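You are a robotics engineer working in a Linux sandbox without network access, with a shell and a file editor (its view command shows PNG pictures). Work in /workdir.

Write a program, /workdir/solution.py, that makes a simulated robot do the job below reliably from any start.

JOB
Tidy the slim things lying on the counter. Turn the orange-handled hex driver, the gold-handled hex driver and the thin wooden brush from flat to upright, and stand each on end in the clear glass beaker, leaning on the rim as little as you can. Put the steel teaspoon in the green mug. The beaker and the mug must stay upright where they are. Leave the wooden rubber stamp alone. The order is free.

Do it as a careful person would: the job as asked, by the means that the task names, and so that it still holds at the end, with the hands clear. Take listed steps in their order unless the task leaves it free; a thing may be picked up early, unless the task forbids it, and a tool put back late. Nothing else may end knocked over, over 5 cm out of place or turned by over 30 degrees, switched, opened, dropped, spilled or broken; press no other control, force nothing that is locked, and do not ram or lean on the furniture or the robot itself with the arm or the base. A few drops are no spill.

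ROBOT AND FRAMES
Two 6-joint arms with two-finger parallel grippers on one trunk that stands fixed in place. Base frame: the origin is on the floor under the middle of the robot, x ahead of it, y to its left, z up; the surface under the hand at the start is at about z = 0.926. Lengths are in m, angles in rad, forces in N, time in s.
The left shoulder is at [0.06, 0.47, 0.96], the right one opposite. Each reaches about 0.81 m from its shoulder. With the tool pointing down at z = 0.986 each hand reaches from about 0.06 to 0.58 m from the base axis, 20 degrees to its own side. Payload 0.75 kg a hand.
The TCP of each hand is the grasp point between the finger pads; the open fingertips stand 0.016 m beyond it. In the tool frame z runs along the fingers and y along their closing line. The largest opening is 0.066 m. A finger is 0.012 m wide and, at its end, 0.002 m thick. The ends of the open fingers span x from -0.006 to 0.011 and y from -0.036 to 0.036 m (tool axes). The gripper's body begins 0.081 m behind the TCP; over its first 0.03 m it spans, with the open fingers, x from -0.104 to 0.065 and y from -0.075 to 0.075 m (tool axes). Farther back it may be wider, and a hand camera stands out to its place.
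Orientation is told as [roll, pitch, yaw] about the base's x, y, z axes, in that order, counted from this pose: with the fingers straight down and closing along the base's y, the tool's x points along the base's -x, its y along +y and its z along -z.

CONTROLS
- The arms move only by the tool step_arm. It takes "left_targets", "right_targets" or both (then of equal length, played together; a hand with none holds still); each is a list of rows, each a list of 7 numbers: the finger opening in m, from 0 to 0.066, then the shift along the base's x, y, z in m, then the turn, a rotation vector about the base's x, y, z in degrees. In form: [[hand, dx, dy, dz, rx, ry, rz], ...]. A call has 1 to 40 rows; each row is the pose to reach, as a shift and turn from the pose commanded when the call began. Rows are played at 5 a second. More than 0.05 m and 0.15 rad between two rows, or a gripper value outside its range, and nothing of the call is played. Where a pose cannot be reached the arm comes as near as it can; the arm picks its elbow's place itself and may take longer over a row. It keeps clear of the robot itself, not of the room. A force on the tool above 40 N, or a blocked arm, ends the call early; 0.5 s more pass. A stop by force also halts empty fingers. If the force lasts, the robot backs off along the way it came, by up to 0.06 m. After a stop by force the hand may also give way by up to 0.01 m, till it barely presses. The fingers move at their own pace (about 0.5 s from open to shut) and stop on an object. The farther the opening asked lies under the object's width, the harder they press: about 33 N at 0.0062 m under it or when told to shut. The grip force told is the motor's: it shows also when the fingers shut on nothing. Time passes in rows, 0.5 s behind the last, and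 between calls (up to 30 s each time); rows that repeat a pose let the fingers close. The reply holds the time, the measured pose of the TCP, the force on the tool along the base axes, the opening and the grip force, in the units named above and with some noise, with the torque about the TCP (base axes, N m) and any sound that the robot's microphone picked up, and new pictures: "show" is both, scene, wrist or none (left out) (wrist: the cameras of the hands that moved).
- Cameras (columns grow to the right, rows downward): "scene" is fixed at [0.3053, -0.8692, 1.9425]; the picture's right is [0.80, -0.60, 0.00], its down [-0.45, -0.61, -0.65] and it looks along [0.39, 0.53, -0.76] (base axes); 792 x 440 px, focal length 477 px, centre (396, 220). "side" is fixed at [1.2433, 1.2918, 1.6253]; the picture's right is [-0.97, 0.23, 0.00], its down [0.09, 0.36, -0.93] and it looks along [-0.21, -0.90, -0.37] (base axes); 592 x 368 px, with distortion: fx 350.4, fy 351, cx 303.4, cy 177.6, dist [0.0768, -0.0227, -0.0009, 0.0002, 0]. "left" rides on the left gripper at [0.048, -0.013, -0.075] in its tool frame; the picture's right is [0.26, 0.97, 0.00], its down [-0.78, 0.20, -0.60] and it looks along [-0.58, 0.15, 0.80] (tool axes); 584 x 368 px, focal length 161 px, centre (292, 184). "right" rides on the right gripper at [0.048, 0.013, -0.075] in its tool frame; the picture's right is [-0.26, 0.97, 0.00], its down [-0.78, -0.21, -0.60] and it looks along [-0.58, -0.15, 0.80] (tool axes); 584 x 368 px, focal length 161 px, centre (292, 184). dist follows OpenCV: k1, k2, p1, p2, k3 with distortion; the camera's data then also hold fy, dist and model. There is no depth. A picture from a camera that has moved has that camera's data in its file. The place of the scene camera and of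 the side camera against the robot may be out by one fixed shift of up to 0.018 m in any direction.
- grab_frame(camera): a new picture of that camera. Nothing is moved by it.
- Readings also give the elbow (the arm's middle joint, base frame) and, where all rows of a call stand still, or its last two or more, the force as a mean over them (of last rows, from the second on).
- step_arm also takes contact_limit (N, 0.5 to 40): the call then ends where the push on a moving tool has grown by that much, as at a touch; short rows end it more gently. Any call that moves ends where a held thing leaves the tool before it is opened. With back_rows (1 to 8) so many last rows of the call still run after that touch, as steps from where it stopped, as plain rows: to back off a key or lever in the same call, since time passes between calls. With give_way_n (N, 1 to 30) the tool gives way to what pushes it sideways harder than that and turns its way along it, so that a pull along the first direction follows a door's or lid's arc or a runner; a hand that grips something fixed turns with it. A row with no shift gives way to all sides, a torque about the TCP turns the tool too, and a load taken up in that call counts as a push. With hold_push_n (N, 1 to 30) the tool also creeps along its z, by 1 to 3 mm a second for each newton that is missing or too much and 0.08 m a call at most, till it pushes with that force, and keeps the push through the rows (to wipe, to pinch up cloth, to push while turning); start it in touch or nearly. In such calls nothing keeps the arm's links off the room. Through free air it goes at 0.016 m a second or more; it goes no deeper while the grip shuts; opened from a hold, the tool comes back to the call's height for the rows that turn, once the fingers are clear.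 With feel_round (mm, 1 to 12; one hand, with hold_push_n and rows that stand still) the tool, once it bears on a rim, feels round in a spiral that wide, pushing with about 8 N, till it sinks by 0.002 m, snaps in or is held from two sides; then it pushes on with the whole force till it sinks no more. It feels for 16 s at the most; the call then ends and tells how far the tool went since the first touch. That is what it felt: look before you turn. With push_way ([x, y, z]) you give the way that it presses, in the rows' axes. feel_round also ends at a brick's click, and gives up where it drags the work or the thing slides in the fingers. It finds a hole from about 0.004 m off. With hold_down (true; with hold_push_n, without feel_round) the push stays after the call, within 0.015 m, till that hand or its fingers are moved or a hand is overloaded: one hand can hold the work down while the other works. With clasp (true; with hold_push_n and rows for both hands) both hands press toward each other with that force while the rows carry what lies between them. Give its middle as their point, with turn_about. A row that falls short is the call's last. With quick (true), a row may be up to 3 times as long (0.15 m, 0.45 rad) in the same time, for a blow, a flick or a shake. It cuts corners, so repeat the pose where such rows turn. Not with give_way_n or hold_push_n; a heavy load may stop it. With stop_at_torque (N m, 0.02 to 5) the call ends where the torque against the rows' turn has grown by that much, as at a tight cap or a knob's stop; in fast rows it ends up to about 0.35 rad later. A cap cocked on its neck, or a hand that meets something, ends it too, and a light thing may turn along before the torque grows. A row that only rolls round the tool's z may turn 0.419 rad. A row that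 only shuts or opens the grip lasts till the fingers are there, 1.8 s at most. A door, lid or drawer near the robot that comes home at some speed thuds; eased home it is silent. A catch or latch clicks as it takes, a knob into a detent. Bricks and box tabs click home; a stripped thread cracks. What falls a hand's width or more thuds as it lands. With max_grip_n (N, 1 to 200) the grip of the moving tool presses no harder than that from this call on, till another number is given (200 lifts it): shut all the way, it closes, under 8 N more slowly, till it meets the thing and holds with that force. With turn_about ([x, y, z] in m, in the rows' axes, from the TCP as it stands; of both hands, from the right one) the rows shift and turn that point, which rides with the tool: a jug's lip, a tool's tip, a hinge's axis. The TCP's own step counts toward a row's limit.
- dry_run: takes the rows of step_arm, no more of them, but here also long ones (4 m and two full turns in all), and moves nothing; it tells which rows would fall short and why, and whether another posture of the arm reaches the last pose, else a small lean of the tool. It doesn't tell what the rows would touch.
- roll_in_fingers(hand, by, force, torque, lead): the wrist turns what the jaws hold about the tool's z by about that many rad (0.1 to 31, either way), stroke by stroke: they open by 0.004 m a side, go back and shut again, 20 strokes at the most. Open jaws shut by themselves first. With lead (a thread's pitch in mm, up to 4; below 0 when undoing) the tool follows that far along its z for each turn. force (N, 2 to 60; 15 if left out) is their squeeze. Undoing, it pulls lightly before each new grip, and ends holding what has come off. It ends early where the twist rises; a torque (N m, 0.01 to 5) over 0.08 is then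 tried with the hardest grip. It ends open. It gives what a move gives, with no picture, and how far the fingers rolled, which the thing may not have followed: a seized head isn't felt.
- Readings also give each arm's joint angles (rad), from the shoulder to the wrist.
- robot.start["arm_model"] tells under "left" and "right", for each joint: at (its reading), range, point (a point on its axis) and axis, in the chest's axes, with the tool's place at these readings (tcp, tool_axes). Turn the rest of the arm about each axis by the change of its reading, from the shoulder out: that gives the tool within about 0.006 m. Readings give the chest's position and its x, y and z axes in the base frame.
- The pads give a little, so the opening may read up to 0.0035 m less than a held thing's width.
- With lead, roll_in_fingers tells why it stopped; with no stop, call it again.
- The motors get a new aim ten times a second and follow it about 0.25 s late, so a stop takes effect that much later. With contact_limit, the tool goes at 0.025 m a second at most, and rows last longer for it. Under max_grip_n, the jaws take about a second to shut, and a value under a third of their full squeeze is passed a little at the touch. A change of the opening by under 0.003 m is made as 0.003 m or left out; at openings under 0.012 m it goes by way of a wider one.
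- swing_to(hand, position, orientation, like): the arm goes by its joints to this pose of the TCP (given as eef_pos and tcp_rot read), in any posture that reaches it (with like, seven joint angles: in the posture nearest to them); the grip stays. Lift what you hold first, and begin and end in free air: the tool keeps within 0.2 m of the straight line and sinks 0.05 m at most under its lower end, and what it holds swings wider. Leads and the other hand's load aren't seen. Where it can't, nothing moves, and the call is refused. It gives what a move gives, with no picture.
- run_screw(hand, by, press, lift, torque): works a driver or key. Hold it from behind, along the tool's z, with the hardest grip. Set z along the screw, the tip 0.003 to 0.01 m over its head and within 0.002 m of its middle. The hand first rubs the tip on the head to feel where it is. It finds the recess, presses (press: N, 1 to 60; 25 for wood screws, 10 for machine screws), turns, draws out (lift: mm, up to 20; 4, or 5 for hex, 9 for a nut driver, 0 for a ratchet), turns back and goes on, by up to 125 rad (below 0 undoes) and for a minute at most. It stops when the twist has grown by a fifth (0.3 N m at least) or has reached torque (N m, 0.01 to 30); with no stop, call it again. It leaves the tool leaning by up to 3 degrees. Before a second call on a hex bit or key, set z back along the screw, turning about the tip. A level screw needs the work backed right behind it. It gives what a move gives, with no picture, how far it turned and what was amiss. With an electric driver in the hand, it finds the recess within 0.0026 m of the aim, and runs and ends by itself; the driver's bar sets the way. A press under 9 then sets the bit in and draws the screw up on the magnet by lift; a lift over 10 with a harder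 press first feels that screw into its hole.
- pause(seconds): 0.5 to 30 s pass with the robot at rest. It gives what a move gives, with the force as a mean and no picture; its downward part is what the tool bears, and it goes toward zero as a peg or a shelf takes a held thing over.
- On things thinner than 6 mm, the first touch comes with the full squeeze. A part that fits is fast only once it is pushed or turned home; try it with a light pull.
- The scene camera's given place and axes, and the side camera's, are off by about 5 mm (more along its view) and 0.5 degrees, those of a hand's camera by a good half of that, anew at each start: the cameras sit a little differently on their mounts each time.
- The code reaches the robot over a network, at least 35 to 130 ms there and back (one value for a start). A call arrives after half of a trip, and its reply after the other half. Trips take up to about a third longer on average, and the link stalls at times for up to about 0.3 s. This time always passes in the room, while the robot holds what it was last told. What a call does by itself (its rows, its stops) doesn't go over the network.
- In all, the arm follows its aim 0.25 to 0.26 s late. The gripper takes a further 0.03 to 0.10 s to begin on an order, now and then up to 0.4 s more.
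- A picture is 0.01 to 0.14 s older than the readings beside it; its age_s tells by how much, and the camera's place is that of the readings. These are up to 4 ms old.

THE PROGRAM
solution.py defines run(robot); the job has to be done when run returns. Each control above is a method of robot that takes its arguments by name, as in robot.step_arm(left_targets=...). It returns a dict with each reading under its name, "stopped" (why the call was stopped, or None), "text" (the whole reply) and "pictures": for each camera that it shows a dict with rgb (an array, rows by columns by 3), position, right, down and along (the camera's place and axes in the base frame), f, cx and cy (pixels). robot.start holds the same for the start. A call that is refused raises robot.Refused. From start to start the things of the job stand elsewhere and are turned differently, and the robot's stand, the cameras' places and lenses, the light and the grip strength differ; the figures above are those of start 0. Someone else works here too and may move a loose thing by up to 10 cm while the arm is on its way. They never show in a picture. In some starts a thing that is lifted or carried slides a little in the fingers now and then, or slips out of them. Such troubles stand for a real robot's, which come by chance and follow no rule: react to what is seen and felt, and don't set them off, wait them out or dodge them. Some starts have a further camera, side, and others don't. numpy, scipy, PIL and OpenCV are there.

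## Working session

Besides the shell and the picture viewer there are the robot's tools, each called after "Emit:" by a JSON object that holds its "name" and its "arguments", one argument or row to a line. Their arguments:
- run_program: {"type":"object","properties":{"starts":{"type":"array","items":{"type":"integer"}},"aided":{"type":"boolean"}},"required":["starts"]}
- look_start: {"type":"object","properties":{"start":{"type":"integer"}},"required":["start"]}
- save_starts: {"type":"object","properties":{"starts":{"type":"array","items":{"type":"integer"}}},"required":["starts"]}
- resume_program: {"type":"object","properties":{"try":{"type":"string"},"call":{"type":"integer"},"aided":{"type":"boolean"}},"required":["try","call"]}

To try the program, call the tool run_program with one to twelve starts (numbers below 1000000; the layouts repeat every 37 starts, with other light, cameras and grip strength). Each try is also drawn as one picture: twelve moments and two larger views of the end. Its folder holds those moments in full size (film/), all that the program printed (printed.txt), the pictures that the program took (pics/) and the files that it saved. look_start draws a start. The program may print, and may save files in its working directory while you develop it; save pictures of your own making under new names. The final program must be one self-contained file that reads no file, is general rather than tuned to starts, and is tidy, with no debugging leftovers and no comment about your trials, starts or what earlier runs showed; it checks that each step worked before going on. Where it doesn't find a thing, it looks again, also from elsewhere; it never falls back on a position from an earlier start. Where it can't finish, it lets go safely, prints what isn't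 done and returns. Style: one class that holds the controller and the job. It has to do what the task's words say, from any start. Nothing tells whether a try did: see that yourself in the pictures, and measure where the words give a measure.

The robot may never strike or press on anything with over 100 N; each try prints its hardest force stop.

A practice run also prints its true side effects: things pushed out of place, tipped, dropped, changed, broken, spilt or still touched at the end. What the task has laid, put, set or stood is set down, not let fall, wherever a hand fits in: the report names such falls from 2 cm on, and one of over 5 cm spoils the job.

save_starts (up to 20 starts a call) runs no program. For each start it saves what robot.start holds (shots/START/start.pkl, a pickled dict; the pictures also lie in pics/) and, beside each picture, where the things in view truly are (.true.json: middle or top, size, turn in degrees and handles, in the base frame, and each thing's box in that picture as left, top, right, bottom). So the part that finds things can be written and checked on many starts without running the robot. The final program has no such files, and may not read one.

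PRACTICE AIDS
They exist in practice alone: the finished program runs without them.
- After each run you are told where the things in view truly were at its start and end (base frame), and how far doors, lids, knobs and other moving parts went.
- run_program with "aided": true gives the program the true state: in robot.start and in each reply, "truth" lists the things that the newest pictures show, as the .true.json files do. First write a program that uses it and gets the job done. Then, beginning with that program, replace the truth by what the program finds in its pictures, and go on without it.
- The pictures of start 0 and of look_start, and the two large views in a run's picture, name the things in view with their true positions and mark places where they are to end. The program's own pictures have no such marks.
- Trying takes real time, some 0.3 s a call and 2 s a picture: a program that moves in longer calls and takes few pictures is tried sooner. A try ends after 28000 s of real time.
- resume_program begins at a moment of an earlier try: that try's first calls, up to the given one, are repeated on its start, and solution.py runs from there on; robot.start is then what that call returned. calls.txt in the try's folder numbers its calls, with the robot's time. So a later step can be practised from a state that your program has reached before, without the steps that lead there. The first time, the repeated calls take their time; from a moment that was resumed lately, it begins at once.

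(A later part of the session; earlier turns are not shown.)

Emit:
{"name": "run_program", "arguments": {
  "starts": [60,61,62,63,64,65,66,67,68,69,70,96]
}}

```text
start 60: the program ran to its end; ended at 448 s after 233 calls; force stops 0; side effects: none; picture: runs/023_start60/film.png
truly, at the start (base frame, m): hex driver middle [0.466, 0.105, 0.934], turned 99.0 degrees; lab beaker middle [0.502, -0.041, 0.973], turned 81.0 degrees; phone stand middle [1.946, -0.517, 0.936], turned -28.0 degrees; hex driver middle [0.505, 0.202, 0.934], turned 99.0 degrees; lacquer brush middle [0.488, -0.337, 0.931], turned 89.0 degrees; teaspoon middle [0.57, -0.37, 0.933], turned -124.0 degrees; mug middle [0.619, -0.187, 0.973], turned -77.0 degrees
truly, at the end (base frame, m): hex driver middle [0.518, -0.046, 1.012], turned -113.0 degrees; lab beaker middle [0.502, -0.041, 0.973], turned 81.0 degrees; phone stand middle [1.946, -0.517, 0.936], turned -28.0 degrees; hex driver middle [0.5, -0.024, 1.012], turned -114.0 degrees; lacquer brush middle [0.489, -0.05, 1.01], turned -157.0 degrees; teaspoon middle [0.623, -0.146, 0.998], turned -98.0 degrees; mug middle [0.619, -0.187, 0.973], turned -77.0 degrees
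truly, parts that move: counter cabinet first top drawer slides from 0 (shut) to 380 (open) mm: 0 at the start, 0 to 0 on the way, 0 at the end
leans [('ora', 'stand', 0.2), ('gol', 'stand', 0.5), ('bru', 'stand', 0.7), ('spo', 'insid', 0.4)]

start 61: the program ran to its end; ended at 400 s after 201 calls; force stops 0; side effects: none; picture: runs/023_start61/film.png
truly, at the start (base frame, m): hex driver middle [0.591, 0.238, 0.934], turned 104.0 degrees; lab beaker middle [0.462, 0.139, 0.973], turned -151.0 degrees; phone stand middle [1.954, -0.27, 0.936], turned 111.0 degrees; hex driver middle [0.455, 0.472, 0.934], turned 154.0 degrees; lacquer brush middle [0.45, -0.089, 0.931], turned -178.0 degrees; teaspoon middle [0.442, -0.256, 0.933], turned 42.0 degrees; mug middle [0.46, 0.004, 0.973], turned -42.0 degrees
truly, at the end (base frame, m): hex driver middle [0.478, 0.135, 1.012], turned -105.0 degrees; lab beaker middle [0.462, 0.139, 0.973], turned -151.0 degrees; phone stand middle [1.954, -0.27, 0.936], turned 111.0 degrees; hex driver middle [0.457, 0.157, 1.012], turned -106.0 degrees; lacquer brush middle [0.447, 0.128, 1.01], turned 91.0 degrees; teaspoon middle [0.471, 0.024, 0.999], turned -162.0 degrees; mug middle [0.46, 0.004, 0.973], turned -42.0 degrees
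leans [('ora', 'stand', 0.6), ('gol', 'stand', 1.0), ('bru', 'stand', 2.9), ('spo', 'insid', 0.4)]

start 62: the program ran to its end; ended at 548 s after 301 calls; force stops 0; side effects: none; picture: runs/023_start62/film.png
truly, at the start (base frame, m): hex driver middle [0.441, 0.146, 0.934], turned 86.0 degrees; lab beaker middle [0.613, 0.108, 0.973], turned 51.0 degrees; phone stand middle [1.891, -0.311, 0.936], turned 101.0 degrees; hex driver middle [0.473, 0.303, 0.934], turned -7.0 degrees; lacquer brush middle [0.572, -0.12, 0.931], turned -81.0 degrees; teaspoon middle [0.433, -0.299, 0.933], turned -22.0 degrees; mug middle [0.476, -0.062, 0.973], turned -84.0 degrees
truly, at the end (base frame, m): hex driver middle [0.633, 0.115, 1.012], turned -143.0 degrees; lab beaker middle [0.613, 0.108, 0.973], turned 51.0 degrees; phone stand middle [1.891, -0.311, 0.936], turned 101.0 degrees; hex driver middle [0.614, 0.093, 1.012], turned -108.0 degrees; lacquer brush middle [0.604, 0.122, 1.01], turned 25.0 degrees; teaspoon middle [0.479, -0.018, 1.0], turned -91.0 degrees; mug middle [0.476, -0.062, 0.973], turned -84.0 degrees
255 spoon: it has slipped out of the fingers
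leans [('ora', 'stand', 1.2), ('gol', 'stand', 2.0), ('bru', 'stand', 2.6), ('spo', 'insid', 0.8)]

start 63: the program ran to its end; ended at 484 s after 290 calls; force stops 0; side effects: none; picture: runs/023_start63/film.png
truly, at the start (base frame, m): hex driver middle [0.652, 0.042, 0.934], turned 132.0 degrees; lab beaker middle [0.49, -0.146, 0.973], turned 89.0 degrees; phone stand middle [1.966, -0.423, 0.936], turned -87.0 degrees; hex driver middle [0.617, 0.212, 0.934], turned -90.0 degrees; lacquer brush middle [0.635, -0.291, 0.931], turned -28.0 degrees; teaspoon middle [0.536, -0.436, 0.933], turned 18.0 degrees; mug middle [0.676, -0.173, 0.973], turned -2.0 degrees
truly, at the end (base frame, m): hex driver middle [0.488, -0.129, 1.012], turned -78.0 degrees; lab beaker middle [0.49, -0.146, 0.973], turned 89.0 degrees; phone stand middle [1.966, -0.423, 0.936], turned -87.0 degrees; hex driver middle [0.507, -0.149, 1.012], turned -1.0 degrees; lacquer brush middle [0.481, -0.158, 1.01], turned -120.0 degrees; teaspoon middle [0.673, -0.153, 0.998], turned -121.0 degrees; mug middle [0.676, -0.173, 0.973], turned -2.0 degrees
leans [('ora', 'stand', 0.5), ('gol', 'stand', 0.1), ('bru', 'stand', 0.4), ('spo', 'insid', 0.5)]

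start 64: the program ran to its end; ended at 1020 s after 624 calls; force stops 0; side effects: none; picture: runs/023_start64/film.png
truly, at the start (base frame, m): hex driver middle [0.669, 0.11, 0.934], turned 47.0 degrees; lab beaker middle [0.533, 0.009, 0.973], turned -96.0 degrees; phone stand middle [1.961, -0.311, 0.936], turned -89.0 degrees; hex driver middle [0.56, 0.283, 0.934], turned 78.0 degrees; lacquer brush middle [0.551, -0.188, 0.931], turned 173.0 degrees; teaspoon middle [0.59, -0.377, 0.933], turned -128.0 degrees; mug middle [0.569, -0.093, 0.973], turned -5.0 degrees
truly, at the end (base frame, m): hex driver middle [0.552, 0.003, 1.012], turned -148.0 degrees; lab beaker middle [0.533, 0.01, 0.973], turned -97.0 degrees; phone stand middle [1.961, -0.311, 0.936], turned -89.0 degrees; hex driver middle [0.532, 0.027, 1.012], turned -134.0 degrees; lacquer brush middle [0.523, -0.003, 1.01], turned -158.0 degrees; teaspoon middle [0.442, 0.129, 0.933], turned 115.0 degrees; mug middle [0.569, -0.093, 0.973], turned -5.0 degrees
truly, parts that move: counter cabinet first top drawer slides from 0 (shut) to 380 (open) mm: 0 at the start, 0 to 0 on the way, 0 at the end
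58 orange driver: it has slipped out of the fingers
243 spoon: it has slipped out of the fingers
315 spoon: the mug has been moved
335 spoon: it is not where it was
474 spoon: it has slipped out of the fingers
520 spoon: it has slipped out of the fingers
624 Not done: the spoon is lying, not in the mug.
leans [('ora', 'stand', 0.1), ('gol', 'stand', 0.4), ('bru', 'stand', 1.4), ('spo', 'lying', 90.0)]

start 65: the program ran to its end; ended at 431 s after 226 calls; force stops 0; side effects: none; picture: runs/023_start65/film.png
truly, at the start (base frame, m): hex driver middle [0.554, 0.113, 0.934], turned 97.0 degrees; lab beaker middle [0.542, 0.024, 0.973], turned -83.0 degrees; phone stand middle [1.889, -0.307, 0.936], turned -172.0 degrees; hex driver middle [0.431, 0.25, 0.934], turned 90.0 degrees; lacquer brush middle [0.424, -0.19, 0.931], turned 0.0 degrees; teaspoon middle [0.424, -0.26, 0.933], turned 0.0 degrees; mug middle [0.598, -0.158, 0.973], turned -59.0 degrees
truly, at the end (base frame, m): hex driver middle [0.562, 0.021, 1.012], turned -155.0 degrees; lab beaker middle [0.542, 0.024, 0.973], turned -84.0 degrees; phone stand middle [1.889, -0.307, 0.936], turned -172.0 degrees; hex driver middle [0.539, 0.039, 1.012], turned -156.0 degrees; lacquer brush middle [0.53, 0.007, 1.01], turned 24.0 degrees; teaspoon middle [0.612, -0.148, 0.998], turned 165.0 degrees; mug middle [0.598, -0.158, 0.973], turned -59.0 degrees
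truly, parts that move: counter cabinet first top drawer slides from 0 (shut) to 380 (open) mm: 0 at the start, 0 to 0 on the way, 0 at the end
57 orange driver: it is not where it was
leans [('ora', 'stand', 0.5), ('gol', 'stand', 0.6), ('bru', 'stand', 1.9), ('spo', 'insid', 0.7)]

start 66: the program ran to its end; ended at 419 s after 217 calls; force stops 0; side effects: none; picture: runs/023_start66/film.png
truly, at the start (base frame, m): hex driver middle [0.506, 0.157, 0.934], turned 56.0 degrees; lab beaker middle [0.471, 0.036, 0.973], turned -52.0 degrees; phone stand middle [1.795, -0.26, 0.936], turned -163.0 degrees; hex driver middle [0.423, 0.25, 0.934], turned 90.0 degrees; lacquer brush middle [0.414, -0.19, 0.931], turned 0.0 degrees; teaspoon middle [0.426, -0.405, 0.933], turned -20.0 degrees; mug middle [0.514, -0.091, 0.973], turned -153.0 degrees
truly, at the end (base frame, m): hex driver middle [0.492, 0.029, 1.012], turned -152.0 degrees; lab beaker middle [0.471, 0.036, 0.973], turned -52.0 degrees; phone stand middle [1.795, -0.26, 0.936], turned -163.0 degrees; hex driver middle [0.471, 0.051, 1.012], turned -156.0 degrees; lacquer brush middle [0.463, 0.019, 1.01], turned 99.0 degrees; teaspoon middle [0.532, -0.06, 0.998], turned -85.0 degrees; mug middle [0.514, -0.091, 0.973], turned -153.0 degrees
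truly, parts that move: counter cabinet first top drawer slides from 0 (shut) to 380 (open) mm: 0 at the start, 0 to 0 on the way, 0 at the end
54 orange driver: it is not where it was
leans [('ora', 'stand', 1.1), ('gol', 'stand', 0.1), ('bru', 'stand', 0.2), ('spo', 'insid', 1.2)]

start 67: the program ran to its end; ended at 756 s after 395 calls; force stops 0; side effects: none; picture: runs/023_start67/film.png
truly, at the start (base frame, m): hex driver middle [0.539, 0.27, 0.934], turned -25.0 degrees; lab beaker middle [0.581, 0.124, 0.973], turned 121.0 degrees; phone stand middle [1.845, -0.27, 0.936], turned -7.0 degrees; hex driver middle [0.538, 0.443, 0.934], turned -152.0 degrees; lacquer brush middle [0.47, -0.099, 0.931], turned 0.0 degrees; teaspoon middle [0.586, -0.218, 0.933], turned -81.0 degrees; mug middle [0.478, 0.006, 0.973], turned -89.0 degrees
truly, at the end (base frame, m): hex driver middle [0.581, 0.109, 1.012], turned -147.0 degrees; lab beaker middle [0.581, 0.124, 0.973], turned 120.0 degrees; phone stand middle [1.845, -0.27, 0.936], turned -7.0 degrees; hex driver middle [0.592, 0.142, 1.012], turned -158.0 degrees; lacquer brush middle [0.568, 0.132, 1.01], turned 36.0 degrees; teaspoon middle [0.49, 0.028, 0.992], turned -167.0 degrees; mug middle [0.478, 0.006, 0.973], turned -89.0 degrees
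106 gold driver: it has slipped out of the fingers
216 brush: it is not where it was
238 brush: it has slipped out of the fingers
325 spoon: it is not where it was
350 spoon: no way into the mug
leans [('ora', 'stand', 0.5), ('gol', 'stand', 0.3), ('bru', 'stand', 1.3), ('spo', 'insid', 0.7)]

start 68: the program ran to its end; ended at 940 s after 650 calls; force stops 29, the hardest at 47 N; side effects: used driver is still touched; picture: runs/023_start68/film.png
truly, at the start (base frame, m): hex driver middle [0.583, -0.294, 0.934], turned -89.0 degrees; lab beaker middle [0.686, -0.397, 0.973], turned 81.0 degrees; phone stand middle [1.969, -0.661, 0.936], turned 91.0 degrees; hex driver middle [0.698, -0.201, 0.934], turned 54.0 degrees; lacquer brush middle [0.526, -0.57, 0.931], turned 7.0 degrees; teaspoon middle [0.485, -0.677, 0.933], turned 59.0 degrees; mug middle [0.536, -0.406, 0.973], turned 44.0 degrees
truly, at the end (base frame, m): hex driver middle [0.692, -0.382, 1.012], turned -12.0 degrees; lab beaker middle [0.686, -0.397, 0.973], turned 81.0 degrees; phone stand middle [1.969, -0.661, 0.936], turned 91.0 degrees; hex driver middle [0.69, -0.187, 0.962], turned 39.0 degrees; lacquer brush middle [0.526, -0.57, 0.931], turned 7.0 degrees; teaspoon middle [0.485, -0.677, 0.933], turned 59.0 degrees; mug middle [0.536, -0.406, 0.973], turned 44.0 degrees; rubber stamp middle [0.81, -0.4, 0.965], turned 180.0 degrees
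 readings are from after the stop); the commande
478 orange driver: the right arm stopped in row 2 (right hand): the force on the tool passed its limit at 40 N (the readings are from after the stop); the
489 orange driver: row 1 steps farther than a row can; nothing moved
498 orange driver: the right arm stopped (right hand): the force on the tool passed its limit at 40 N (the readings are from after the stop); the commande
508 orange driver: row 1 steps farther than a row can; nothing moved
518 gold driver: row 1 steps farther than a row can; nothing moved
528 gold driver: the right arm stopped (right hand): the force on the tool passed its limit at 40 N (the readings are from after the stop); the commanded 
537 gold driver: the right arm stopped in row 2 (right hand): the force on the tool passed its limit at 40 N (the readings are from after the stop); the c
547 gold driver: the right arm stopped (right hand): the force on the tool passed its limit at 40 N (the readings are from after the stop); the commanded 
557 gold driver: the right arm stopped (right hand): the force on the tool passed its limit at 40 N (the readings are from after the stop); the commanded 
565 gold driver: the right arm stopped (right hand): the force on the tool passed its limit at 40 N (the readings are from after the stop); the commanded 
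571 gold driver: the right arm stopped (right hand): the force on the tool passed its limit at 40 N (the readings are from after the stop); the commanded 
583 gold driver: row 1 steps farther than a row can; nothing moved
593 brush: row 1 steps farther than a row can; nothing moved
602 brush: the right arm stopped (right hand): the force on the tool passed its limit at 40 N (the readings are from after the stop); the commanded pose i
613 brush: row 1 steps farther than a row can; nothing moved
620 brush: the right arm stopped (right hand): the force on the tool passed its limit at 40 N (the readings are from after the stop); the commanded pose i
630 brush: the right arm stopped (right hand): the force on the tool passed its limit at 40 N (the readings are from after the stop); the commanded pose i
640 brush: row 1 steps farther than a row can; nothing moved
649 brush: the right arm stopped (right hand): the force on the tool passed its limit at 40 N (the readings are from after the stop); the commanded pose i
CRASH KeyError('cap') (11, 'call')
leans [('ora', 'stand', 0.4), ('gol', 'held', 12.6), ('bru', 'lying', 90.0), ('spo', 'lying', 90.0)]

start 69: the program ran to its end; ended at 568 s after 318 calls; force stops 0; side effects: none; picture: runs/023_start69/film.png
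truly, at the start (base frame, m): hex driver middle [0.419, 0.048, 0.934], turned 84.0 degrees; lab beaker middle [0.593, -0.04, 0.973], turned -106.0 degrees; phone stand middle [1.872, -0.607, 0.936], turned 132.0 degrees; hex driver middle [0.578, 0.217, 0.934], turned -137.0 degrees; lacquer brush middle [0.486, -0.302, 0.931], turned 180.0 degrees; teaspoon middle [0.551, -0.406, 0.933], turned -53.0 degrees; mug middle [0.527, -0.201, 0.973], turned -164.0 degrees
truly, at the end (base frame, m): hex driver middle [0.61, -0.046, 1.012], turned -68.0 degrees; lab beaker middle [0.594, -0.04, 0.973], turned -106.0 degrees; phone stand middle [1.872, -0.607, 0.936], turned 132.0 degrees; hex driver middle [0.591, -0.028, 1.012], turned -66.0 degrees; lacquer brush middle [0.586, -0.056, 1.01], turned 139.0 degrees; teaspoon middle [0.562, -0.21, 0.998], turned 144.0 degrees; mug middle [0.527, -0.201, 0.973], turned -163.0 degrees
82 orange driver: the beaker has been moved
leans [('ora', 'stand', 0.2), ('gol', 'stand', 0.6), ('bru', 'stand', 0.2), ('spo', 'insid', 0.8)]

start 70: the program ran to its end; ended at 562 s after 276 calls; force stops 0; side effects: none; picture: runs/023_start70/film.png
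truly, at the start (base frame, m): hex driver middle [0.414, 0.082, 0.934], turned 58.0 degrees; lab beaker middle [0.505, -0.062, 0.973], turned 13.0 degrees; phone stand middle [1.981, -0.574, 0.936], turned 96.0 degrees; hex driver middle [0.588, 0.143, 0.934], turned -127.0 degrees; lacquer brush middle [0.465, -0.289, 0.931], turned -7.0 degrees; teaspoon middle [0.489, -0.49, 0.933], turned -152.0 degrees; mug middle [0.463, -0.206, 0.973], turned -5.0 degrees
truly, at the end (base frame, m): hex driver middle [0.523, -0.07, 1.012], turned -119.0 degrees; lab beaker middle [0.505, -0.062, 0.973], turned 13.0 degrees; phone stand middle [1.981, -0.574, 0.936], turned 96.0 degrees; hex driver middle [0.506, -0.046, 1.012], turned -76.0 degrees; lacquer brush middle [0.494, -0.074, 1.01], turned 112.0 degrees; teaspoon middle [0.468, -0.213, 0.999], turned 160.0 degrees; mug middle [0.463, -0.206, 0.973], turned -5.0 degrees
truly, parts that move: counter cabinet first top drawer slides from 0 (shut) to 380 (open) mm: 0 at the start, 0 to 0 on the way, 0 at the end
66 orange driver: it is not where it was
196 brush: it has slipped out of the fingers
leans [('ora', 'stand', 1.8), ('gol', 'stand', 1.6), ('bru', 'stand', 0.4), ('spo', 'insid', 0.5)]

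start 96: the program ran to its end; ended at 833 s after 524 calls; force stops 0; side effects: none; picture: runs/023_start96/film.png
truly, at the start (base frame, m): hex driver middle [0.499, 0.163, 0.934], turned -134.0 degrees; lab beaker middle [0.647, 0.049, 0.973], turned -57.0 degrees; phone stand middle [1.978, -0.392, 0.936], turned -38.0 degrees; hex driver middle [0.523, 0.305, 0.934], turned 46.0 degrees; lacquer brush middle [0.736, -0.181, 0.931], turned -77.0 degrees; teaspoon middle [0.655, -0.247, 0.933], turned 93.0 degrees; mug middle [0.596, -0.07, 0.973], turned -17.0 degrees
truly, at the end (base frame, m): hex driver middle [0.665, 0.056, 1.012], turned -146.0 degrees; lab beaker middle [0.647, 0.05, 0.973], turned -57.0 degrees; phone stand middle [1.978, -0.392, 0.936], turned -38.0 degrees; hex driver middle [0.65, 0.035, 1.012], turned -106.0 degrees; lacquer brush middle [0.637, 0.057, 1.01], turned -17.0 degrees; teaspoon middle [0.603, -0.058, 0.998], turned -176.0 degrees; mug middle [0.596, -0.07, 0.973], turned -17.0 degrees
truly, parts that move: counter cabinet first top drawer slides from 0 (shut) to 380 (open) mm: 0 at the start, 0 to 0 on the way, 0 at the end
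123 gold driver: no way into the beaker
214 spoon: the fingers missed it
232 spoon: the fingers missed it
243 spoon: it is not where it was
256 spoon: it is not where it was
268 spoon: it is not where it was
280 spoon: it is not where it was
428 brush: it is not where it was
450 brush: it has slipped out of the fingers
leans [('ora', 'stand', 0.6), ('gol', 'stand', 2.2), ('bru', 'stand', 2.3), ('spo', 'insid', 0.3)]
```

```bash
cd /workdir; ls; ls runs | tail -15; wc -l src/*.py; cat dev/build.sh
```

```text
dev
pics
runs
shots
solution.py
src
src_018
src_019
src_020
src_022
src_023
src_old
start0
020_start59
021_start59
022_start59
023_start60
023_start61
023_start62
023_start63
023_start64
023_start65
023_start66
023_start67
023_start68
023_start69
023_start70
023_start96
  202 src/a_geometry.py
  411 src/b_vision.py
  371 src/c_motion.py
  242 src/d_look.py
  201 src/e_plan.py
  370 src/f_job.py
 1797 total
cd /workdir/src; (cat a_geometry.py; echo; echo; cat b_vision.py; echo; echo; cat c_motion.py; cat d_*.py e_*.py f_*.py 2>/dev/null) > /workdir/dev/core.py
cd /workdir; cp dev/core.py solution.py
if [ "$1" != final ]; then cat >> solution.py <<'EOT'


def run(robot):
    import sys
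    sys.path.insert(0, '/workdir/dev')
    import rec
    rec.wrap(globals(), robot)
EOT
fi
```

```bash
cd /workdir; cat src/a_geometry.py src/c_motion.py
```

```text
"""Stand two hex drivers and a brush upright in a beaker and put a teaspoon in a mug.

The arms first look the counter over and calibrate their own joint errors on what they see.
Each slim thing is then pinched near its upper end, turned upright, measured in the fingers
with the other hand's camera and set down on its flat end, so that it stands by itself.
What lies awkwardly is first raked nearer or laid down where a hand can take it better.
A setback is a RuntimeError; after one the hands are freed and lost things are looked for.
"""
from itertools import groupby
from types import SimpleNamespace as Record

import cv2
import numpy as np
from scipy.spatial import Delaunay
from scipy.spatial.transform import Rotation

X, Y, Z = np.eye(3)
COUNTER = 0.926
OTHER = {'left': 'right', 'right': 'left'}

# The part of the counter that is worked on, as lowest and highest x and y, and its middle.
BOUNDS = np.array([[0.24, -0.86], [0.9, 0.67]])
CENTRE = np.array([0.55, -0.05, COUNTER])

# The arm: lengths, the crank in the upper arm, and the part of each joint's range that is used.
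SHOULDER = {'left': np.array([0.06, 0.47, 0.96]), 'right': np.array([0.06, -0.47, 0.96])}
JOINT_SIGN = {'left': np.array([-1, 1, 1, -1, 1, -1]), 'right': np.ones(6)}
UPPER_ARM, FOREARM, WRIST_TO_TCP, CRANK = 0.30585, 0.300, 0.19974, 0.19595
JOINT_LOW = np.array([-1.7, -0.85, 0.40, -2.90, 0.22, -2.90])
JOINT_HIGH = np.array([1.7, 1.20, 2.55, 2.90, 2.12, 2.90])
STRETCHED_ELBOW = 0.88
REST = np.array([0.0, -0.5, 1.6, 0.0, 1.5, 0.0])
TOOL_DOWN = np.diag([-1.0, 1.0, -1.0])

# How far an arm may be from its readings: throughout, and from one posture to the next.
ARM_DOUBT = np.r_[np.radians([0.8, 1.2, 1.2, 1.5, 3, 3]), [0.009] * 3, [0.0008] * 3, [0.007] * 3]
SLACK_DOUBT = np.radians([0.1, 0.15, 0.15, 0.2, 0.2, 0.2])

# The hand in the tool frame. A finger's y counts from its pad; spheres are x, y, z, radius.
FINGERTIP = np.array([0.003, 0.0, 0.017])
FINGER_OUTLINE = np.array([[16.6, 25.1, -31.7], [7.6, 0.5, 17.9],
                           [-1.6, -0.1, 15.0], [-20.3, 5.5, -28.9]]) / 1000
FINGER_HULL = np.array([
    [[8, 0, 18], [8, 2, 18], [-2, 0, 17], [-2, 2, 17]],
    [[21, 0, -36], [18, 25, -32], [-21, 2, -32], [-16, 25, -34]],
    [[26, 3, -50], [26, 27, -50], [-21, 5, -56], [-21, 27, -56]],
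    [[20, 8, -70], [20, 29, -70], [-21, 8, -70], [-21, 29, -70]]]) / 1000
FINGER_SPHERES = np.array([
    [3, 0.5, 13, 5], [2.5, 2, 5, 7.5], [2, 4, -5, 10.5],
    [1, 7, -18, 15], [1, 10, -36, 20], [2.5, 13, -58, 24]]) / 1000
PALM_SPHERES = np.array([
    [0, 56, -100, 27], [0, -56, -100, 27], [0, 22, -104, 32], [0, -22, -104, 32],
    [-50, 0, -105, 28], [-84, 0, -110, 34], [50, 0, -88, 26],
    [0, 0, -145, 42], [0, 0, -195, 42]]) / 1000
TIP_SPHERES = 6
SHUT, AJAR, OPEN, WIDE = 0.0, 0.013, 0.026, 0.066

STAND_OFF = 0.05      # from where close work begins
OVER_RIM = 0.016      # how high a load passes over a vessel's rim
SPOT_RADIUS = 0.0165  # how far from the beaker's middle the rods stand
LET_GO = 0.012        # how much the fingers open to let go
PRESS = 0.003         # how far below the beaker's floor a rod is aimed, to be sure that it stands
RAKE = 0.075          # how far the fingertips draw in what is out of reach
SHADOW = 0.007        # how far a shadow reaches around a thing
LARGEST_MOVE = 0.12   # how far from its place a thing is first looked for


# Geometry

def unit(vector):
    return vector / np.maximum(np.linalg.norm(vector, axis=-1, keepdims=True), 1e-12)


def dot(a, b):
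    return np.sum(a * b, axis=-1)


def apply(matrix, vector):
    return (matrix @ np.asarray(vector)[..., None])[..., 0]


def transposed(matrix):
    return np.swapaxes(matrix, -1, -2)


def ramp(value, low, high):
    """0 at low, 1 at high, linear between them."""
    return np.clip((value - low) / (high - low), 0, 1)


def turn(axis, angle):
    """Rotation matrices about unit axes; both arguments broadcast."""
    angle = np.asarray(angle, float)[..., None, None]
    skew = np.cross(np.eye(3), np.asarray(axis, float)[..., None, :])
    return np.eye(3) + np.sin(angle) * skew + (1 - np.cos(angle)) * (skew @ skew)


def twist(vector):
    """Rotation matrices of rotation vectors."""
    return turn(unit(vector), np.linalg.norm(vector, axis=-1))


def rotation_vector(matrix):
    return Rotation.from_matrix(matrix).as_rotvec()


def level(angle):
    """Horizontal unit vectors with these headings."""
    return np.stack([np.cos(angle), np.sin(angle), np.zeros_like(angle)], axis=-1)


def heading(vector):
    return np.arctan2(vector[..., 1], vector[..., 0])


def combinations(*options):
    """One flat array for each list of options, together holding every combination."""
    return [grid.ravel() for grid in np.meshgrid(*options, indexing='ij')]


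def frame(origin, axes):
    """Homogeneous poses from origins and axes."""
    pose = np.zeros(np.broadcast_shapes(origin.shape[:-1], axes.shape[:-2]) + (4, 4))
    pose[..., :3, :3], pose[..., :3, 3], pose[..., 3, 3] = axes, origin, 1
    return pose


def placed(pose, points):
    """A thing's own points in the frame that its pose is given in."""
    return points @ transposed(pose[..., :3, :3]) + pose[..., None, :3, 3]


def shifted(pose, shift):
    return frame(shift, np.eye(3)) @ pose


def nudged(pose, change, pivot):
    """A pose shifted along and turned about its own axes, at a pivot on its x axis."""
    axes = twist(change[..., 3:])
    return pose @ frame(change[..., :3] + pivot * (X - axes[..., 0]), axes)


def drawn_back(tool, distance):
    return tool @ frame(-distance * Z, np.eye(3))


def lifted(tool):
    """Where a tool goes to take what it has pinched off the counter."""
    return shifted(drawn_back(tool, 0.02), 0.025 * Z)


# The arms' joints

def forward(hand, joints):
    """TCP, tool axes, elbow and wrist for joint angles of any batch shape."""
    q = np.moveaxis(joints, -1, 0)
    base = turn(Z, q[0])
    elbow = SHOULDER[hand] + UPPER_ARM * (base @ turn(Y, q[1] + CRANK))[..., 2]
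    forearm = base @ turn(Y, q[1] + q[2])
    wrist = elbow + FOREARM * forearm[..., 2]
    axes = forearm @ turn(Z, q[3]) @ turn(Y, q[4]) @ turn(Z, q[5])
    return wrist + WRIST_TO_TCP * axes[..., 2], axes, elbow, wrist


def inverse(hand, tcp, axes):
    """Joint angles with the elbow up and the wrist bent forward; out of reach, it is straight."""
    wrist = tcp - WRIST_TO_TCP * axes[..., 2] - SHOULDER[hand]
    cosine = (dot(wrist, wrist) - UPPER_ARM ** 2 - FOREARM ** 2) / (2 * UPPER_ARM * FOREARM)
    bend = np.arccos(np.clip(cosine, -1, 1))
    swing = heading(wrist)
    lean = (np.arctan2(np.hypot(wrist[..., 0], wrist[..., 1]), wrist[..., 2])
            - np.arctan2(FOREARM * np.sin(bend), UPPER_ARM + FOREARM * np.cos(bend)))
    rest = transposed(turn(Z, swing) @ turn(Y, lean + bend)) @ axes
    return np.stack([swing, lean - CRANK, bend + CRANK, heading(rest[..., 2]),
                     np.arccos(np.clip(rest[..., 2, 2], -1, 1)),
                     np.arctan2(rest[..., 2, 1], -rest[..., 2, 0])], axis=-1)


def joint_room(joints):
    """The least angle left to a limit; rolled over, the hand's body limits the wrist's bend."""
    room = np.minimum(joints - JOINT_LOW, JOINT_HIGH - joints).min(axis=-1)
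    bend_limit = JOINT_HIGH[4] - 0.17 * ramp(np.abs(joints[..., 5]), 1.0, 2.0)
    return np.minimum(room, bend_limit - joints[..., 4])


def overreached(joints):
    """Whether the arm is so stretched and low that its friction would read as a blow."""
    return (joints[..., 1] > 0.78) & (joints[..., 2] < 0.64)


def friction_lag(joints):
    """How far each joint rests from its command after its angle has risen, and has fallen."""
    load = np.sin(joints[1] + CRANK)
    return (np.array([-2, -1.5 + 9.5 * load, -1, -2, -2, -3]) / 1000,
            np.array([2, 31 + 26 * load, 14, 3, 7, 3]) / 1000)


def resample(corners, step):
    """Joint angles along a polyline, about step apart, and their distance along it."""
    along = np.r_[0, np.cumsum(np.abs(np.diff(corners, axis=0)).max(axis=1) + 1e-9)]
    stations = np.linspace(0, along[-1], int(along[-1] / step) + 2)
    return np.stack([np.interp(stations, along, column) for column in corners.T], 1), stations
class Tidier:
    """Controls both arms and does the job."""

    def __init__(self, robot):
        self.robot = robot
        self.reply = robot.start
        self.random = np.random.default_rng(0)
        self.arms = {hand: self.new_arm(hand) for hand in OTHER}
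        self.things = {name: Record(name=name, shape=shape, state='lost', pose=None)
                       for name, shape in SHAPES.items()}
        self.footprints = []
        self.surveyed = False

    # Readings and calibration

    def new_arm(self, hand):
        """An arm's camera mount, calibration, last commands, load and plans."""
        picture = self.robot.start['pictures'][hand]
        tcp, axes = forward(hand, self.joints(hand))[:2]
        camera = self.given_camera(picture)
        mount = Record(eye=axes.T @ (camera.eye - tcp), axes=axes.T @ camera.axes,
                       focal=camera.focal, centre=camera.centre)
        return Record(mount=mount, size=picture['rgb'].shape[:2], error=np.zeros(15),
                      shift=np.zeros(3), command=None, opening=WIDE,
                      load=None, booked=[], exit=None)

    @staticmethod
    def given_camera(picture):
        axes = np.array([picture['right'], picture['down'], picture['along']]).T
        return Record(eye=np.array(picture['position']),
                      axes=Rotation.from_matrix(axes).as_matrix(), focal=picture['f'],
                      centre=np.array([picture['cx'], picture['cy']]) - 0.5)

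    def joints(self, hand):
        return np.delete(self.reply[hand + '_joint angles'], 2) * JOINT_SIGN[hand]

    def width(self, hand):
        return self.reply[hand + '_grip_width']

    def has_slipped(self, hand):
        load = self.arms[hand].load
        return bool(load) and self.width(hand) < 0.4 * load.width

    def frames(self, hand, joints, error=None):
        """True TCP, tool axes, elbow and wrist at these readings.

        An arm's error is six joint offsets, a shift of its base and its camera's shift and turn.
        """
        error = self.arms[hand].error if error is None else error
        tcp, axes, elbow, wrist = forward(hand, joints + error[..., :6])
        shift = error[..., 6:9]
        return tcp + shift, axes, elbow + shift, wrist + shift

    def tool(self, hand):
        return self.frames(hand, self.joints(hand))[:2]

    def solve(self, hand, tcp, axes):
        """The readings at which the tool is truly at this pose."""
        error = self.arms[hand].error
        return inverse(hand, tcp - error[6:9], axes) - error[:6]

    def camera(self, hand, joints, mount=None, error=None):
        """Where a hand's camera truly is at these readings."""
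        mount = mount or self.arms[hand].mount
        error = self.arms[hand].error if error is None else error
        tcp, axes = self.frames(hand, joints, error)[:2]
        return Record(eye=tcp + apply(axes, mount.eye + self.arms[hand].shift + error[..., 9:12]),
                      axes=axes @ twist(error[..., 12:15]) @ mount.axes,
                      focal=mount.focal, centre=mount.centre)

    # Room for the arms

    def spheres(self, hand, joints, opening):
        """Centres and radii of spheres that cover the arm, fingertips first."""
        fingers = np.repeat(FINGER_SPHERES + [0, opening / 2, 0, 0], 2, axis=0)
        fingers[::2, 1] *= -1
        local = np.r_[fingers, PALM_SPHERES]
        tcp, axes, elbow, wrist = (np.expand_dims(part, joints.ndim - 1)
                                   for part in self.frames(hand, joints))
        share = np.linspace(0, 0.83, 6)[:, None]
        centres = np.concatenate([tcp + apply(axes, local[:, :3]), elbow + share * (wrist - elbow),
                                  elbow + share[1:4] * (SHOULDER[hand] - elbow)], axis=-2)
        return centres, np.r_[local[:, 3], np.full(9, 0.04)]

    def over_vessel(self, thing):
        """Whether a slim thing was last known in or over its vessel."""
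        vessel = self.things.get(thing.shape.vessel)
        return (vessel is not None and vessel.state == 'standing' and thing.pose is not None
                and np.linalg.norm((thing.pose - vessel.pose)[:2, 3]) < 0.05)

    def posts(self, ignore=()):
        """What the arms have to avoid, as upright cylinders: x, y, radius, top.

        What may stand tall but has no known pose blocks all the room that it could take.
        """
        trunk, whole_counter = [0.0, 0.0, 0.16, 2.0], [20.28, 0.0, 20.0]
        posts = [[trunk]]
        for thing in self.things.values():
            if thing.state in ('lying', 'standing') and thing.name not in ignore:
                centres = placed(thing.pose, thing.shape.bulk[:, :3])
                radii, rise = thing.shape.bulk[:, 3:].T
                posts.append(np.c_[centres[:, :2], radii, centres[:, 2] + rise])
            elif thing.state == 'lost' and not thing.shape.length:
                known = self.surveyed and thing.pose is not None
                area = [*thing.pose[:2, 3], 0.14] if known else whole_counter
                posts.append([[*area, COUNTER + 0.12]])
            elif thing.state in ('lost', 'missing', 'inside') and self.over_vessel(thing):
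                posts.append([[*self.things[thing.shape.vessel].pose[:2, 3], 0.06,
                               COUNTER + thing.shape.length + 0.005]])
        return np.concatenate(posts)

    def gaps(self, centres, radii, ignore=()):
        """Each sphere's distance from the things on the counter."""
        x, y, radius, top = self.posts(ignore).astype(np.float32).T
        centres = centres.astype(np.float32)[..., None, :]
        beside = np.hypot(centres[..., 0] - x, centres[..., 1] - y) - radius
        above = centres[..., 2] - top
        distance = np.where((beside > 0) & (above > 0), np.hypot(beside, above),
                            np.maximum(beside, above))
        return distance.min(axis=-1) - radii

    def clearance(self, hand, joints, opening, ignore=(), tips_down=False, alone=False):
        """The arm's distance from the counter, the things on it and, with spare, the other arm."""
        centres, radii = self.spheres(hand, joints, opening)
        heights = (centres[..., 2] - radii - COUNTER)[..., TIP_SPHERES if tips_down else 0:]
        gap = np.minimum(self.gaps(centres, radii, ignore).min(axis=-1), heights.min(axis=-1))
        if alone:
            return gap
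        others, other_radii = self.body(OTHER[hand])
        apart = np.linalg.norm(centres[..., None, :] - others, axis=-1) - other_radii
        return np.minimum(gap, (apart.min(axis=-1) - radii).min(axis=-1) - 0.02)

    def load_spheres(self, hand, joints):
        load = self.arms[hand].load
        bulk = load.thing.shape.bulk
        return placed(frame(*self.frames(hand, joints)[:2]) @ load.held, bulk[:, :3]), bulk[:, 3]

    def body(self, hand):
        """Spheres that cover an arm as it stands and where it is about to go, with its load."""
        parts = [self.spheres(hand, joints, self.width(hand))
                 for joints in [self.joints(hand), *self.arms[hand].booked]]
        if self.arms[hand].load:
            parts.append(self.load_spheres(hand, self.joints(hand)))
        return [np.concatenate(part) for part in zip(*parts)]

    def free_room(self, hand, joints):
        """The clearance of the arm and of its load, which is to stay over the counter."""
        gap = self.clearance(hand, joints, self.width(hand))
        if self.arms[hand].load:
            centres, radii = self.load_spheres(hand, joints)
            others, other_radii = self.body(OTHER[hand])
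            apart = np.linalg.norm(centres[..., None, :] - others, axis=-1) - other_radii
            gaps = np.minimum(self.gaps(centres, radii), apart.min(axis=-1) - radii)
            gaps = np.minimum(gaps, centres[..., 2] - radii - COUNTER)
            gap = np.minimum(np.minimum(gap, gaps.min(axis=-1)), centres[..., 0].mean(-1) - 0.33)
        return gap

    def low_sweep(self, hand, joints):
        """How far each path takes the hand or its load across the counter below the rims."""
        parts = [self.spheres(hand, joints, self.width(hand))]
        if self.arms[hand].load:
            parts.append(self.load_spheres(hand, joints))
        centres = np.concatenate([centres for centres, _ in parts], axis=-2)
        heights = centres[..., 2] - np.concatenate([radii for _, radii in parts]) - COUNTER
        low = ramp(heights, 0.125, 0.095) * (centres[..., 0] > BOUNDS[0, 0])
        steps = np.linalg.norm(np.diff(centres[..., :2], axis=1), axis=-1)
        return (steps * (low[:, 1:] + low[:, :-1]) / 2).sum(axis=1).max(axis=-1)

    def paths(self, hand, start, goal, count=250):
        """Many joint paths with two corners, those first that are short and keep high.

        Keeping high avoids things that were moved without being noticed.
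        """
        shares = np.sort(self.random.uniform(-0.1, 1.1, (count, 2, 1)), axis=1).clip(0, 1)
        tcp, axes = self.frames(hand, np.array([start, goal]))[:2]
        raised = self.solve(hand, tcp + self.random.uniform(0, 0.18, (count, 2, 1)) * Z, axes)
        detours = self.random.normal([0, -0.15, -0.1, 0, 0, 0], [0.2, 0.2, 0.2, 0.3, 0.3, 0.3],
                                     (count, 2, 6)) * np.linspace(0, 2, count)[:, None, None]
        corners = np.r_[start + shares * (goal - start) + detours, raised + 0.2 * detours]
        corners = np.clip(corners, np.minimum(JOINT_LOW, start), np.maximum(JOINT_HIGH, start))
        paths = np.array([[start, *pair, goal] for pair in corners])
        legs = np.linspace(paths[:, :-1], paths[:, 1:], 7, axis=2).reshape(len(paths), -1, 6)
        length = np.linalg.norm(np.diff(paths, axis=1) * [3, 3, 2, 1, 1, 0.5], axis=-1).sum(axis=1)
        costs = length + 25 * self.low_sweep(hand, legs) + overreached(legs).sum(axis=1)
        return paths[np.argsort(costs)]

    def route(self, hand, goal):
        """The best joint path to the goal that keeps clear of everything."""
        start = self.joints(hand)
        ends = self.free_room(hand, np.array([start, goal])) - 0.002
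        paths = self.paths(hand, start, goal)
        for margin in (0.03, 0.012):
            for path in paths:
                joints, along = resample(path, 0.035)
                needed = np.minimum(margin, np.minimum(ends[0] + 0.03 * along,
                                                       ends[1] + 0.03 * along[::-1]))
                if (joint_room(joints).min() > min(joint_room(start), 0) - 0.03
                        and (self.free_room(hand, joints[::4]) > needed[::4]).all()
                        and (self.free_room(hand, joints) > needed).all()):
                    return path
        raise RuntimeError(f'no free way for the {hand} arm')

    # Moving

    def accept(self, hand, command, reply):
        """Note the reply to a command, which is only still known if it was carried out."""
        self.reply = reply
        self.arms[hand].command = None if reply['stopped'] else command
        if self.has_slipped(hand):
            raise RuntimeError('it has slipped out of the fingers')
        if reply['stopped']:
            raise RuntimeError(f"the {hand} arm {reply['stopped']}")

    def swing(self, hand, command):
        """Go to a joint command with swing_to."""
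        tcp, axes = forward(hand, command)[:2]
        self.accept(hand, command, self.robot.swing_to(
            hand=hand, position=tcp.tolist(),
            orientation=Rotation.from_matrix(axes @ TOOL_DOWN).as_euler('xyz').tolist(),
            like=np.insert(command * JOINT_SIGN[hand], 2, 0).tolist()))

    def play(self, hand, commands):
        """Pass through joint commands as rows of step_arm, and dwell on the last."""
        arm, commands = self.arms[hand], np.r_[commands, commands[-1:]]
        for first in range(0, len(commands), 40):
            chunk = commands[first:first + 40]
            tcp, axes = forward(hand, np.r_[[arm.command], chunk])[:2]
            rows = np.c_[np.full(len(chunk), arm.opening), tcp[1:] - tcp[0],
                         np.degrees(rotation_vector(axes[1:] @ axes[0].T))]
            self.accept(hand, chunk[-1], self.robot.step_arm(**{hand + '_targets': rows.tolist()}))

    def command(self, hand):
        """The arm's joint command; if it is not known, it gets one that leaves it where it is."""
        if self.arms[hand].command is None:
            self.swing(hand, self.joints(hand) - np.mean(friction_lag(self.joints(hand)), axis=0))
        return self.arms[hand].command

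    def send(self, hand, commands):
        """Carry out joint commands.

        While a stretched elbow bends, its friction reads as a force that would stop step_arm.
        """
        elbow = np.r_[self.command(hand)[2], commands[:, 2]]
        tight = (elbow[:-1] < STRETCHED_ELBOW) & (np.diff(elbow) > 0)
        for is_tight, rows in groupby(range(len(commands)), lambda row: tight[row]):
            part = commands[list(rows)]
            if is_tight:
                steps = np.linalg.norm(np.diff(forward(hand, part)[0], axis=0), axis=1)
                stretch = np.r_[0, np.cumsum(steps)] // 0.02
                for command in part[np.r_[np.diff(stretch) > 0, True]]:
                    self.swing(hand, command)
            else:
                self.play(hand, part)

    def follow(self, hand, path):
        """Pass through these joint angles, one a row, leading each joint by its friction."""
        commands, previous = [self.command(hand)], self.joints(hand)
        lag = previous - commands[0]
        for joints in path:
            rising, falling = friction_lag(joints)
            if len(path) == 1:
                rising, falling = np.minimum(rising, lag), np.maximum(falling, lag)
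            step = joints - previous
            lag = np.where(step > 5e-4, rising, np.where(step < -5e-4, falling, lag))
            previous = np.where(np.abs(step) > 5e-4, joints, previous)
            tcp, axes = forward(hand, np.array([commands[-1], joints - lag]))[:2]
            rows = int(max(np.linalg.norm(tcp[1] - tcp[0]) / 0.046,
                           np.linalg.norm(rotation_vector(axes[1] @ axes[0].T)) / 0.138)) + 1
            commands.extend(np.linspace(commands[-1], joints - lag, rows + 1)[1:])
        self.send(hand, np.array(commands[1:]))

    def travel(self, hand, goal):
        """Go to these joint angles through free air, starting and ending gently."""
        joints = resample(self.route(hand, goal), 0.01)[0]
        tcp, axes = forward(hand, joints)[:2]
        turns = np.linalg.norm(rotation_vector(axes[1:] @ transposed(axes[:-1])), axis=1)
        rows = np.maximum(np.linalg.norm(np.diff(tcp, axis=0), axis=1) / 0.035, turns / 0.125)
        rows = np.maximum(rows, np.abs(np.diff(joints, axis=0)).max(axis=1) / 0.15)
        along = np.r_[0, np.cumsum(rows)] * (1.5 if self.arms[hand].load else 1)
        count = int(along[-1]) + 3
        speed = np.minimum(np.minimum(np.arange(count) + 1, count - np.arange(count)), 3)
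        stations = np.cumsum(speed) / speed.sum() * along[-1]
        self.follow(hand, np.stack([np.interp(stations, along, column) for column in joints.T], 1))

    def glide(self, hand, tcp, axes=None, step=0.008, settle=False):
        """Move the tool along a straight line; to settle is to correct what is left of the way."""
        start, start_axes = self.tool(hand)
        swing = np.zeros(3) if axes is None else rotation_vector(axes @ start_axes.T)
        rows = int(max(np.linalg.norm(tcp - start) / step, np.linalg.norm(swing) / 0.05)) + 2
        share = np.linspace(0, 1, rows + 1)[1:, None]
        path = self.solve(hand, start + share * (tcp - start), twist(share * swing) @ start_axes)
        if joint_room(path).min() < -0.06 or np.abs(np.diff(path, axis=0)).max() > 0.4:
            raise RuntimeError(f'the {hand} arm cannot follow the line')
        self.follow(hand, path)
        if settle:
            self.follow(hand, path[-1:])

    def ease(self, hand):
        """Stop pressing on what the tool has met, so that it does not sink when it lets go."""
        joints = self.joints(hand)
        rising, falling = friction_lag(joints)
        self.play(hand, np.clip(self.command(hand), joints - falling, joints - rising)[None])

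    def grip(self, hand, opening):
        self.arms[hand].opening = opening
        self.play(hand, self.command(hand)[None])

    def rest(self, hand):
        if np.abs(self.joints(hand) - REST).max() > 0.1:
            self.travel(hand, REST)

    # Choosing where to look from

    def finger_mask(self, hand, opening, grow):
        """The pixels of a hand's camera that its own fingers cover."""
        arm = self.arms[hand]
        mask = np.zeros(arm.size, np.uint8)
        for side in (1, -1):
            hull = (FINGER_HULL + [0, opening / 2, 0]) * [1, side, 1]
            pixels = project(arm.mount, hull - arm.shift)[0]
            for section in range(len(pixels) - 1):
                corners = pixels[section:section + 2].reshape(-1, 2).astype(np.int32)
                cv2.fillConvexPoly(mask, cv2.convexHull(corners), 1)
        mask[-25:] = 1
        return cv2.dilate(mask, np.ones((2 * grow + 1,) * 2, np.uint8)) > 0

    def covers(self, ignore=()):
        """Spheres that cover what is on the counter and may hide other things."""
        parts = [np.c_[placed(thing.pose, thing.shape.cover[:, :3]), thing.shape.cover[:, 3]]
                 for thing in self.things.values()
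                 if thing.state in ('lying', 'standing') and thing.name not in ignore]
        spheres = np.concatenate([np.zeros((0, 4)), *parts])
        return spheres[:, :3], spheres[:, 3]

    def viewpoint(self, hand, targets, merit, ignore=(), border=15, shielded=None):
        """Joint angles with the best merit(joints, rays, seen) for looking at the targets.

        Only so many of the first targets as are shielded can be hidden by things or the other arm.
        """
        hidden = self.finger_mask(hand, self.width(hand), border + 5)
        hidden[:border] = hidden[:, :border] = hidden[:, -border:] = True
        other = OTHER[hand]
        last = [self.joints(other), *self.arms[other].booked][-1]
        centres, radii = (np.concatenate(part) for part in
                          zip(self.covers(ignore), self.spheres(other, last, self.width(other))))
        bearing = heading(targets.mean(axis=0) - SHOULDER[hand])
        joints = self.random.uniform([bearing - 0.8, -0.7, 0.5, -2.0, 0.35, -2.7],
                                     [bearing + 0.8, 1.1, 2.3, 2.0, 1.9, 2.7], (8000, 6))
        for spread in (0.25, 0.12, 0.05):
            joints = joints[(joint_room(joints) > 0.1) & ~overreached(joints)]
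            joints = joints[self.frames(hand, joints)[0][:, 2] > COUNTER + 0.06]
            camera = self.camera(hand, joints[:, None])
            rays = targets - camera.eye
            seen = ~look_up(hidden, *project(camera, targets), True)
            best = np.argsort(-merit(joints, rays, seen))[:400]
            joints, rays, seen = joints[best], rays[best], seen[best]
            towards = centres - camera.eye[best]
            nearest = unit(rays[:, :shielded]) @ transposed(towards)
            missed = dot(towards, towards)[:, None] - nearest ** 2 > radii ** 2
            seen[:, :shielded] &= (missed | (nearest < 0)).all(axis=-1)
            height = self.frames(hand, joints)[0][:, 2] - COUNTER
            stretched, low = ramp(joints[:, 2], 0.9, 0.5), ramp(height, 0.14, 0.08)
            value = (1 - 0.3 * stretched) * (1 - 0.3 * low) * merit(joints, rays, seen)
            value -= 100 * ramp(self.free_room(hand, joints), 0.04, 0)
            joints = joints[np.argsort(-value)[:20]]
            best = joints[0]
            nearby = np.repeat(joints, 60, axis=0)
            joints = np.r_[joints, nearby + self.random.normal(0, spread, nearby.shape)]
        if self.free_room(hand, best) < 0.025:
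            raise RuntimeError(f'no room for the {hand} hand to look')
        return best
```

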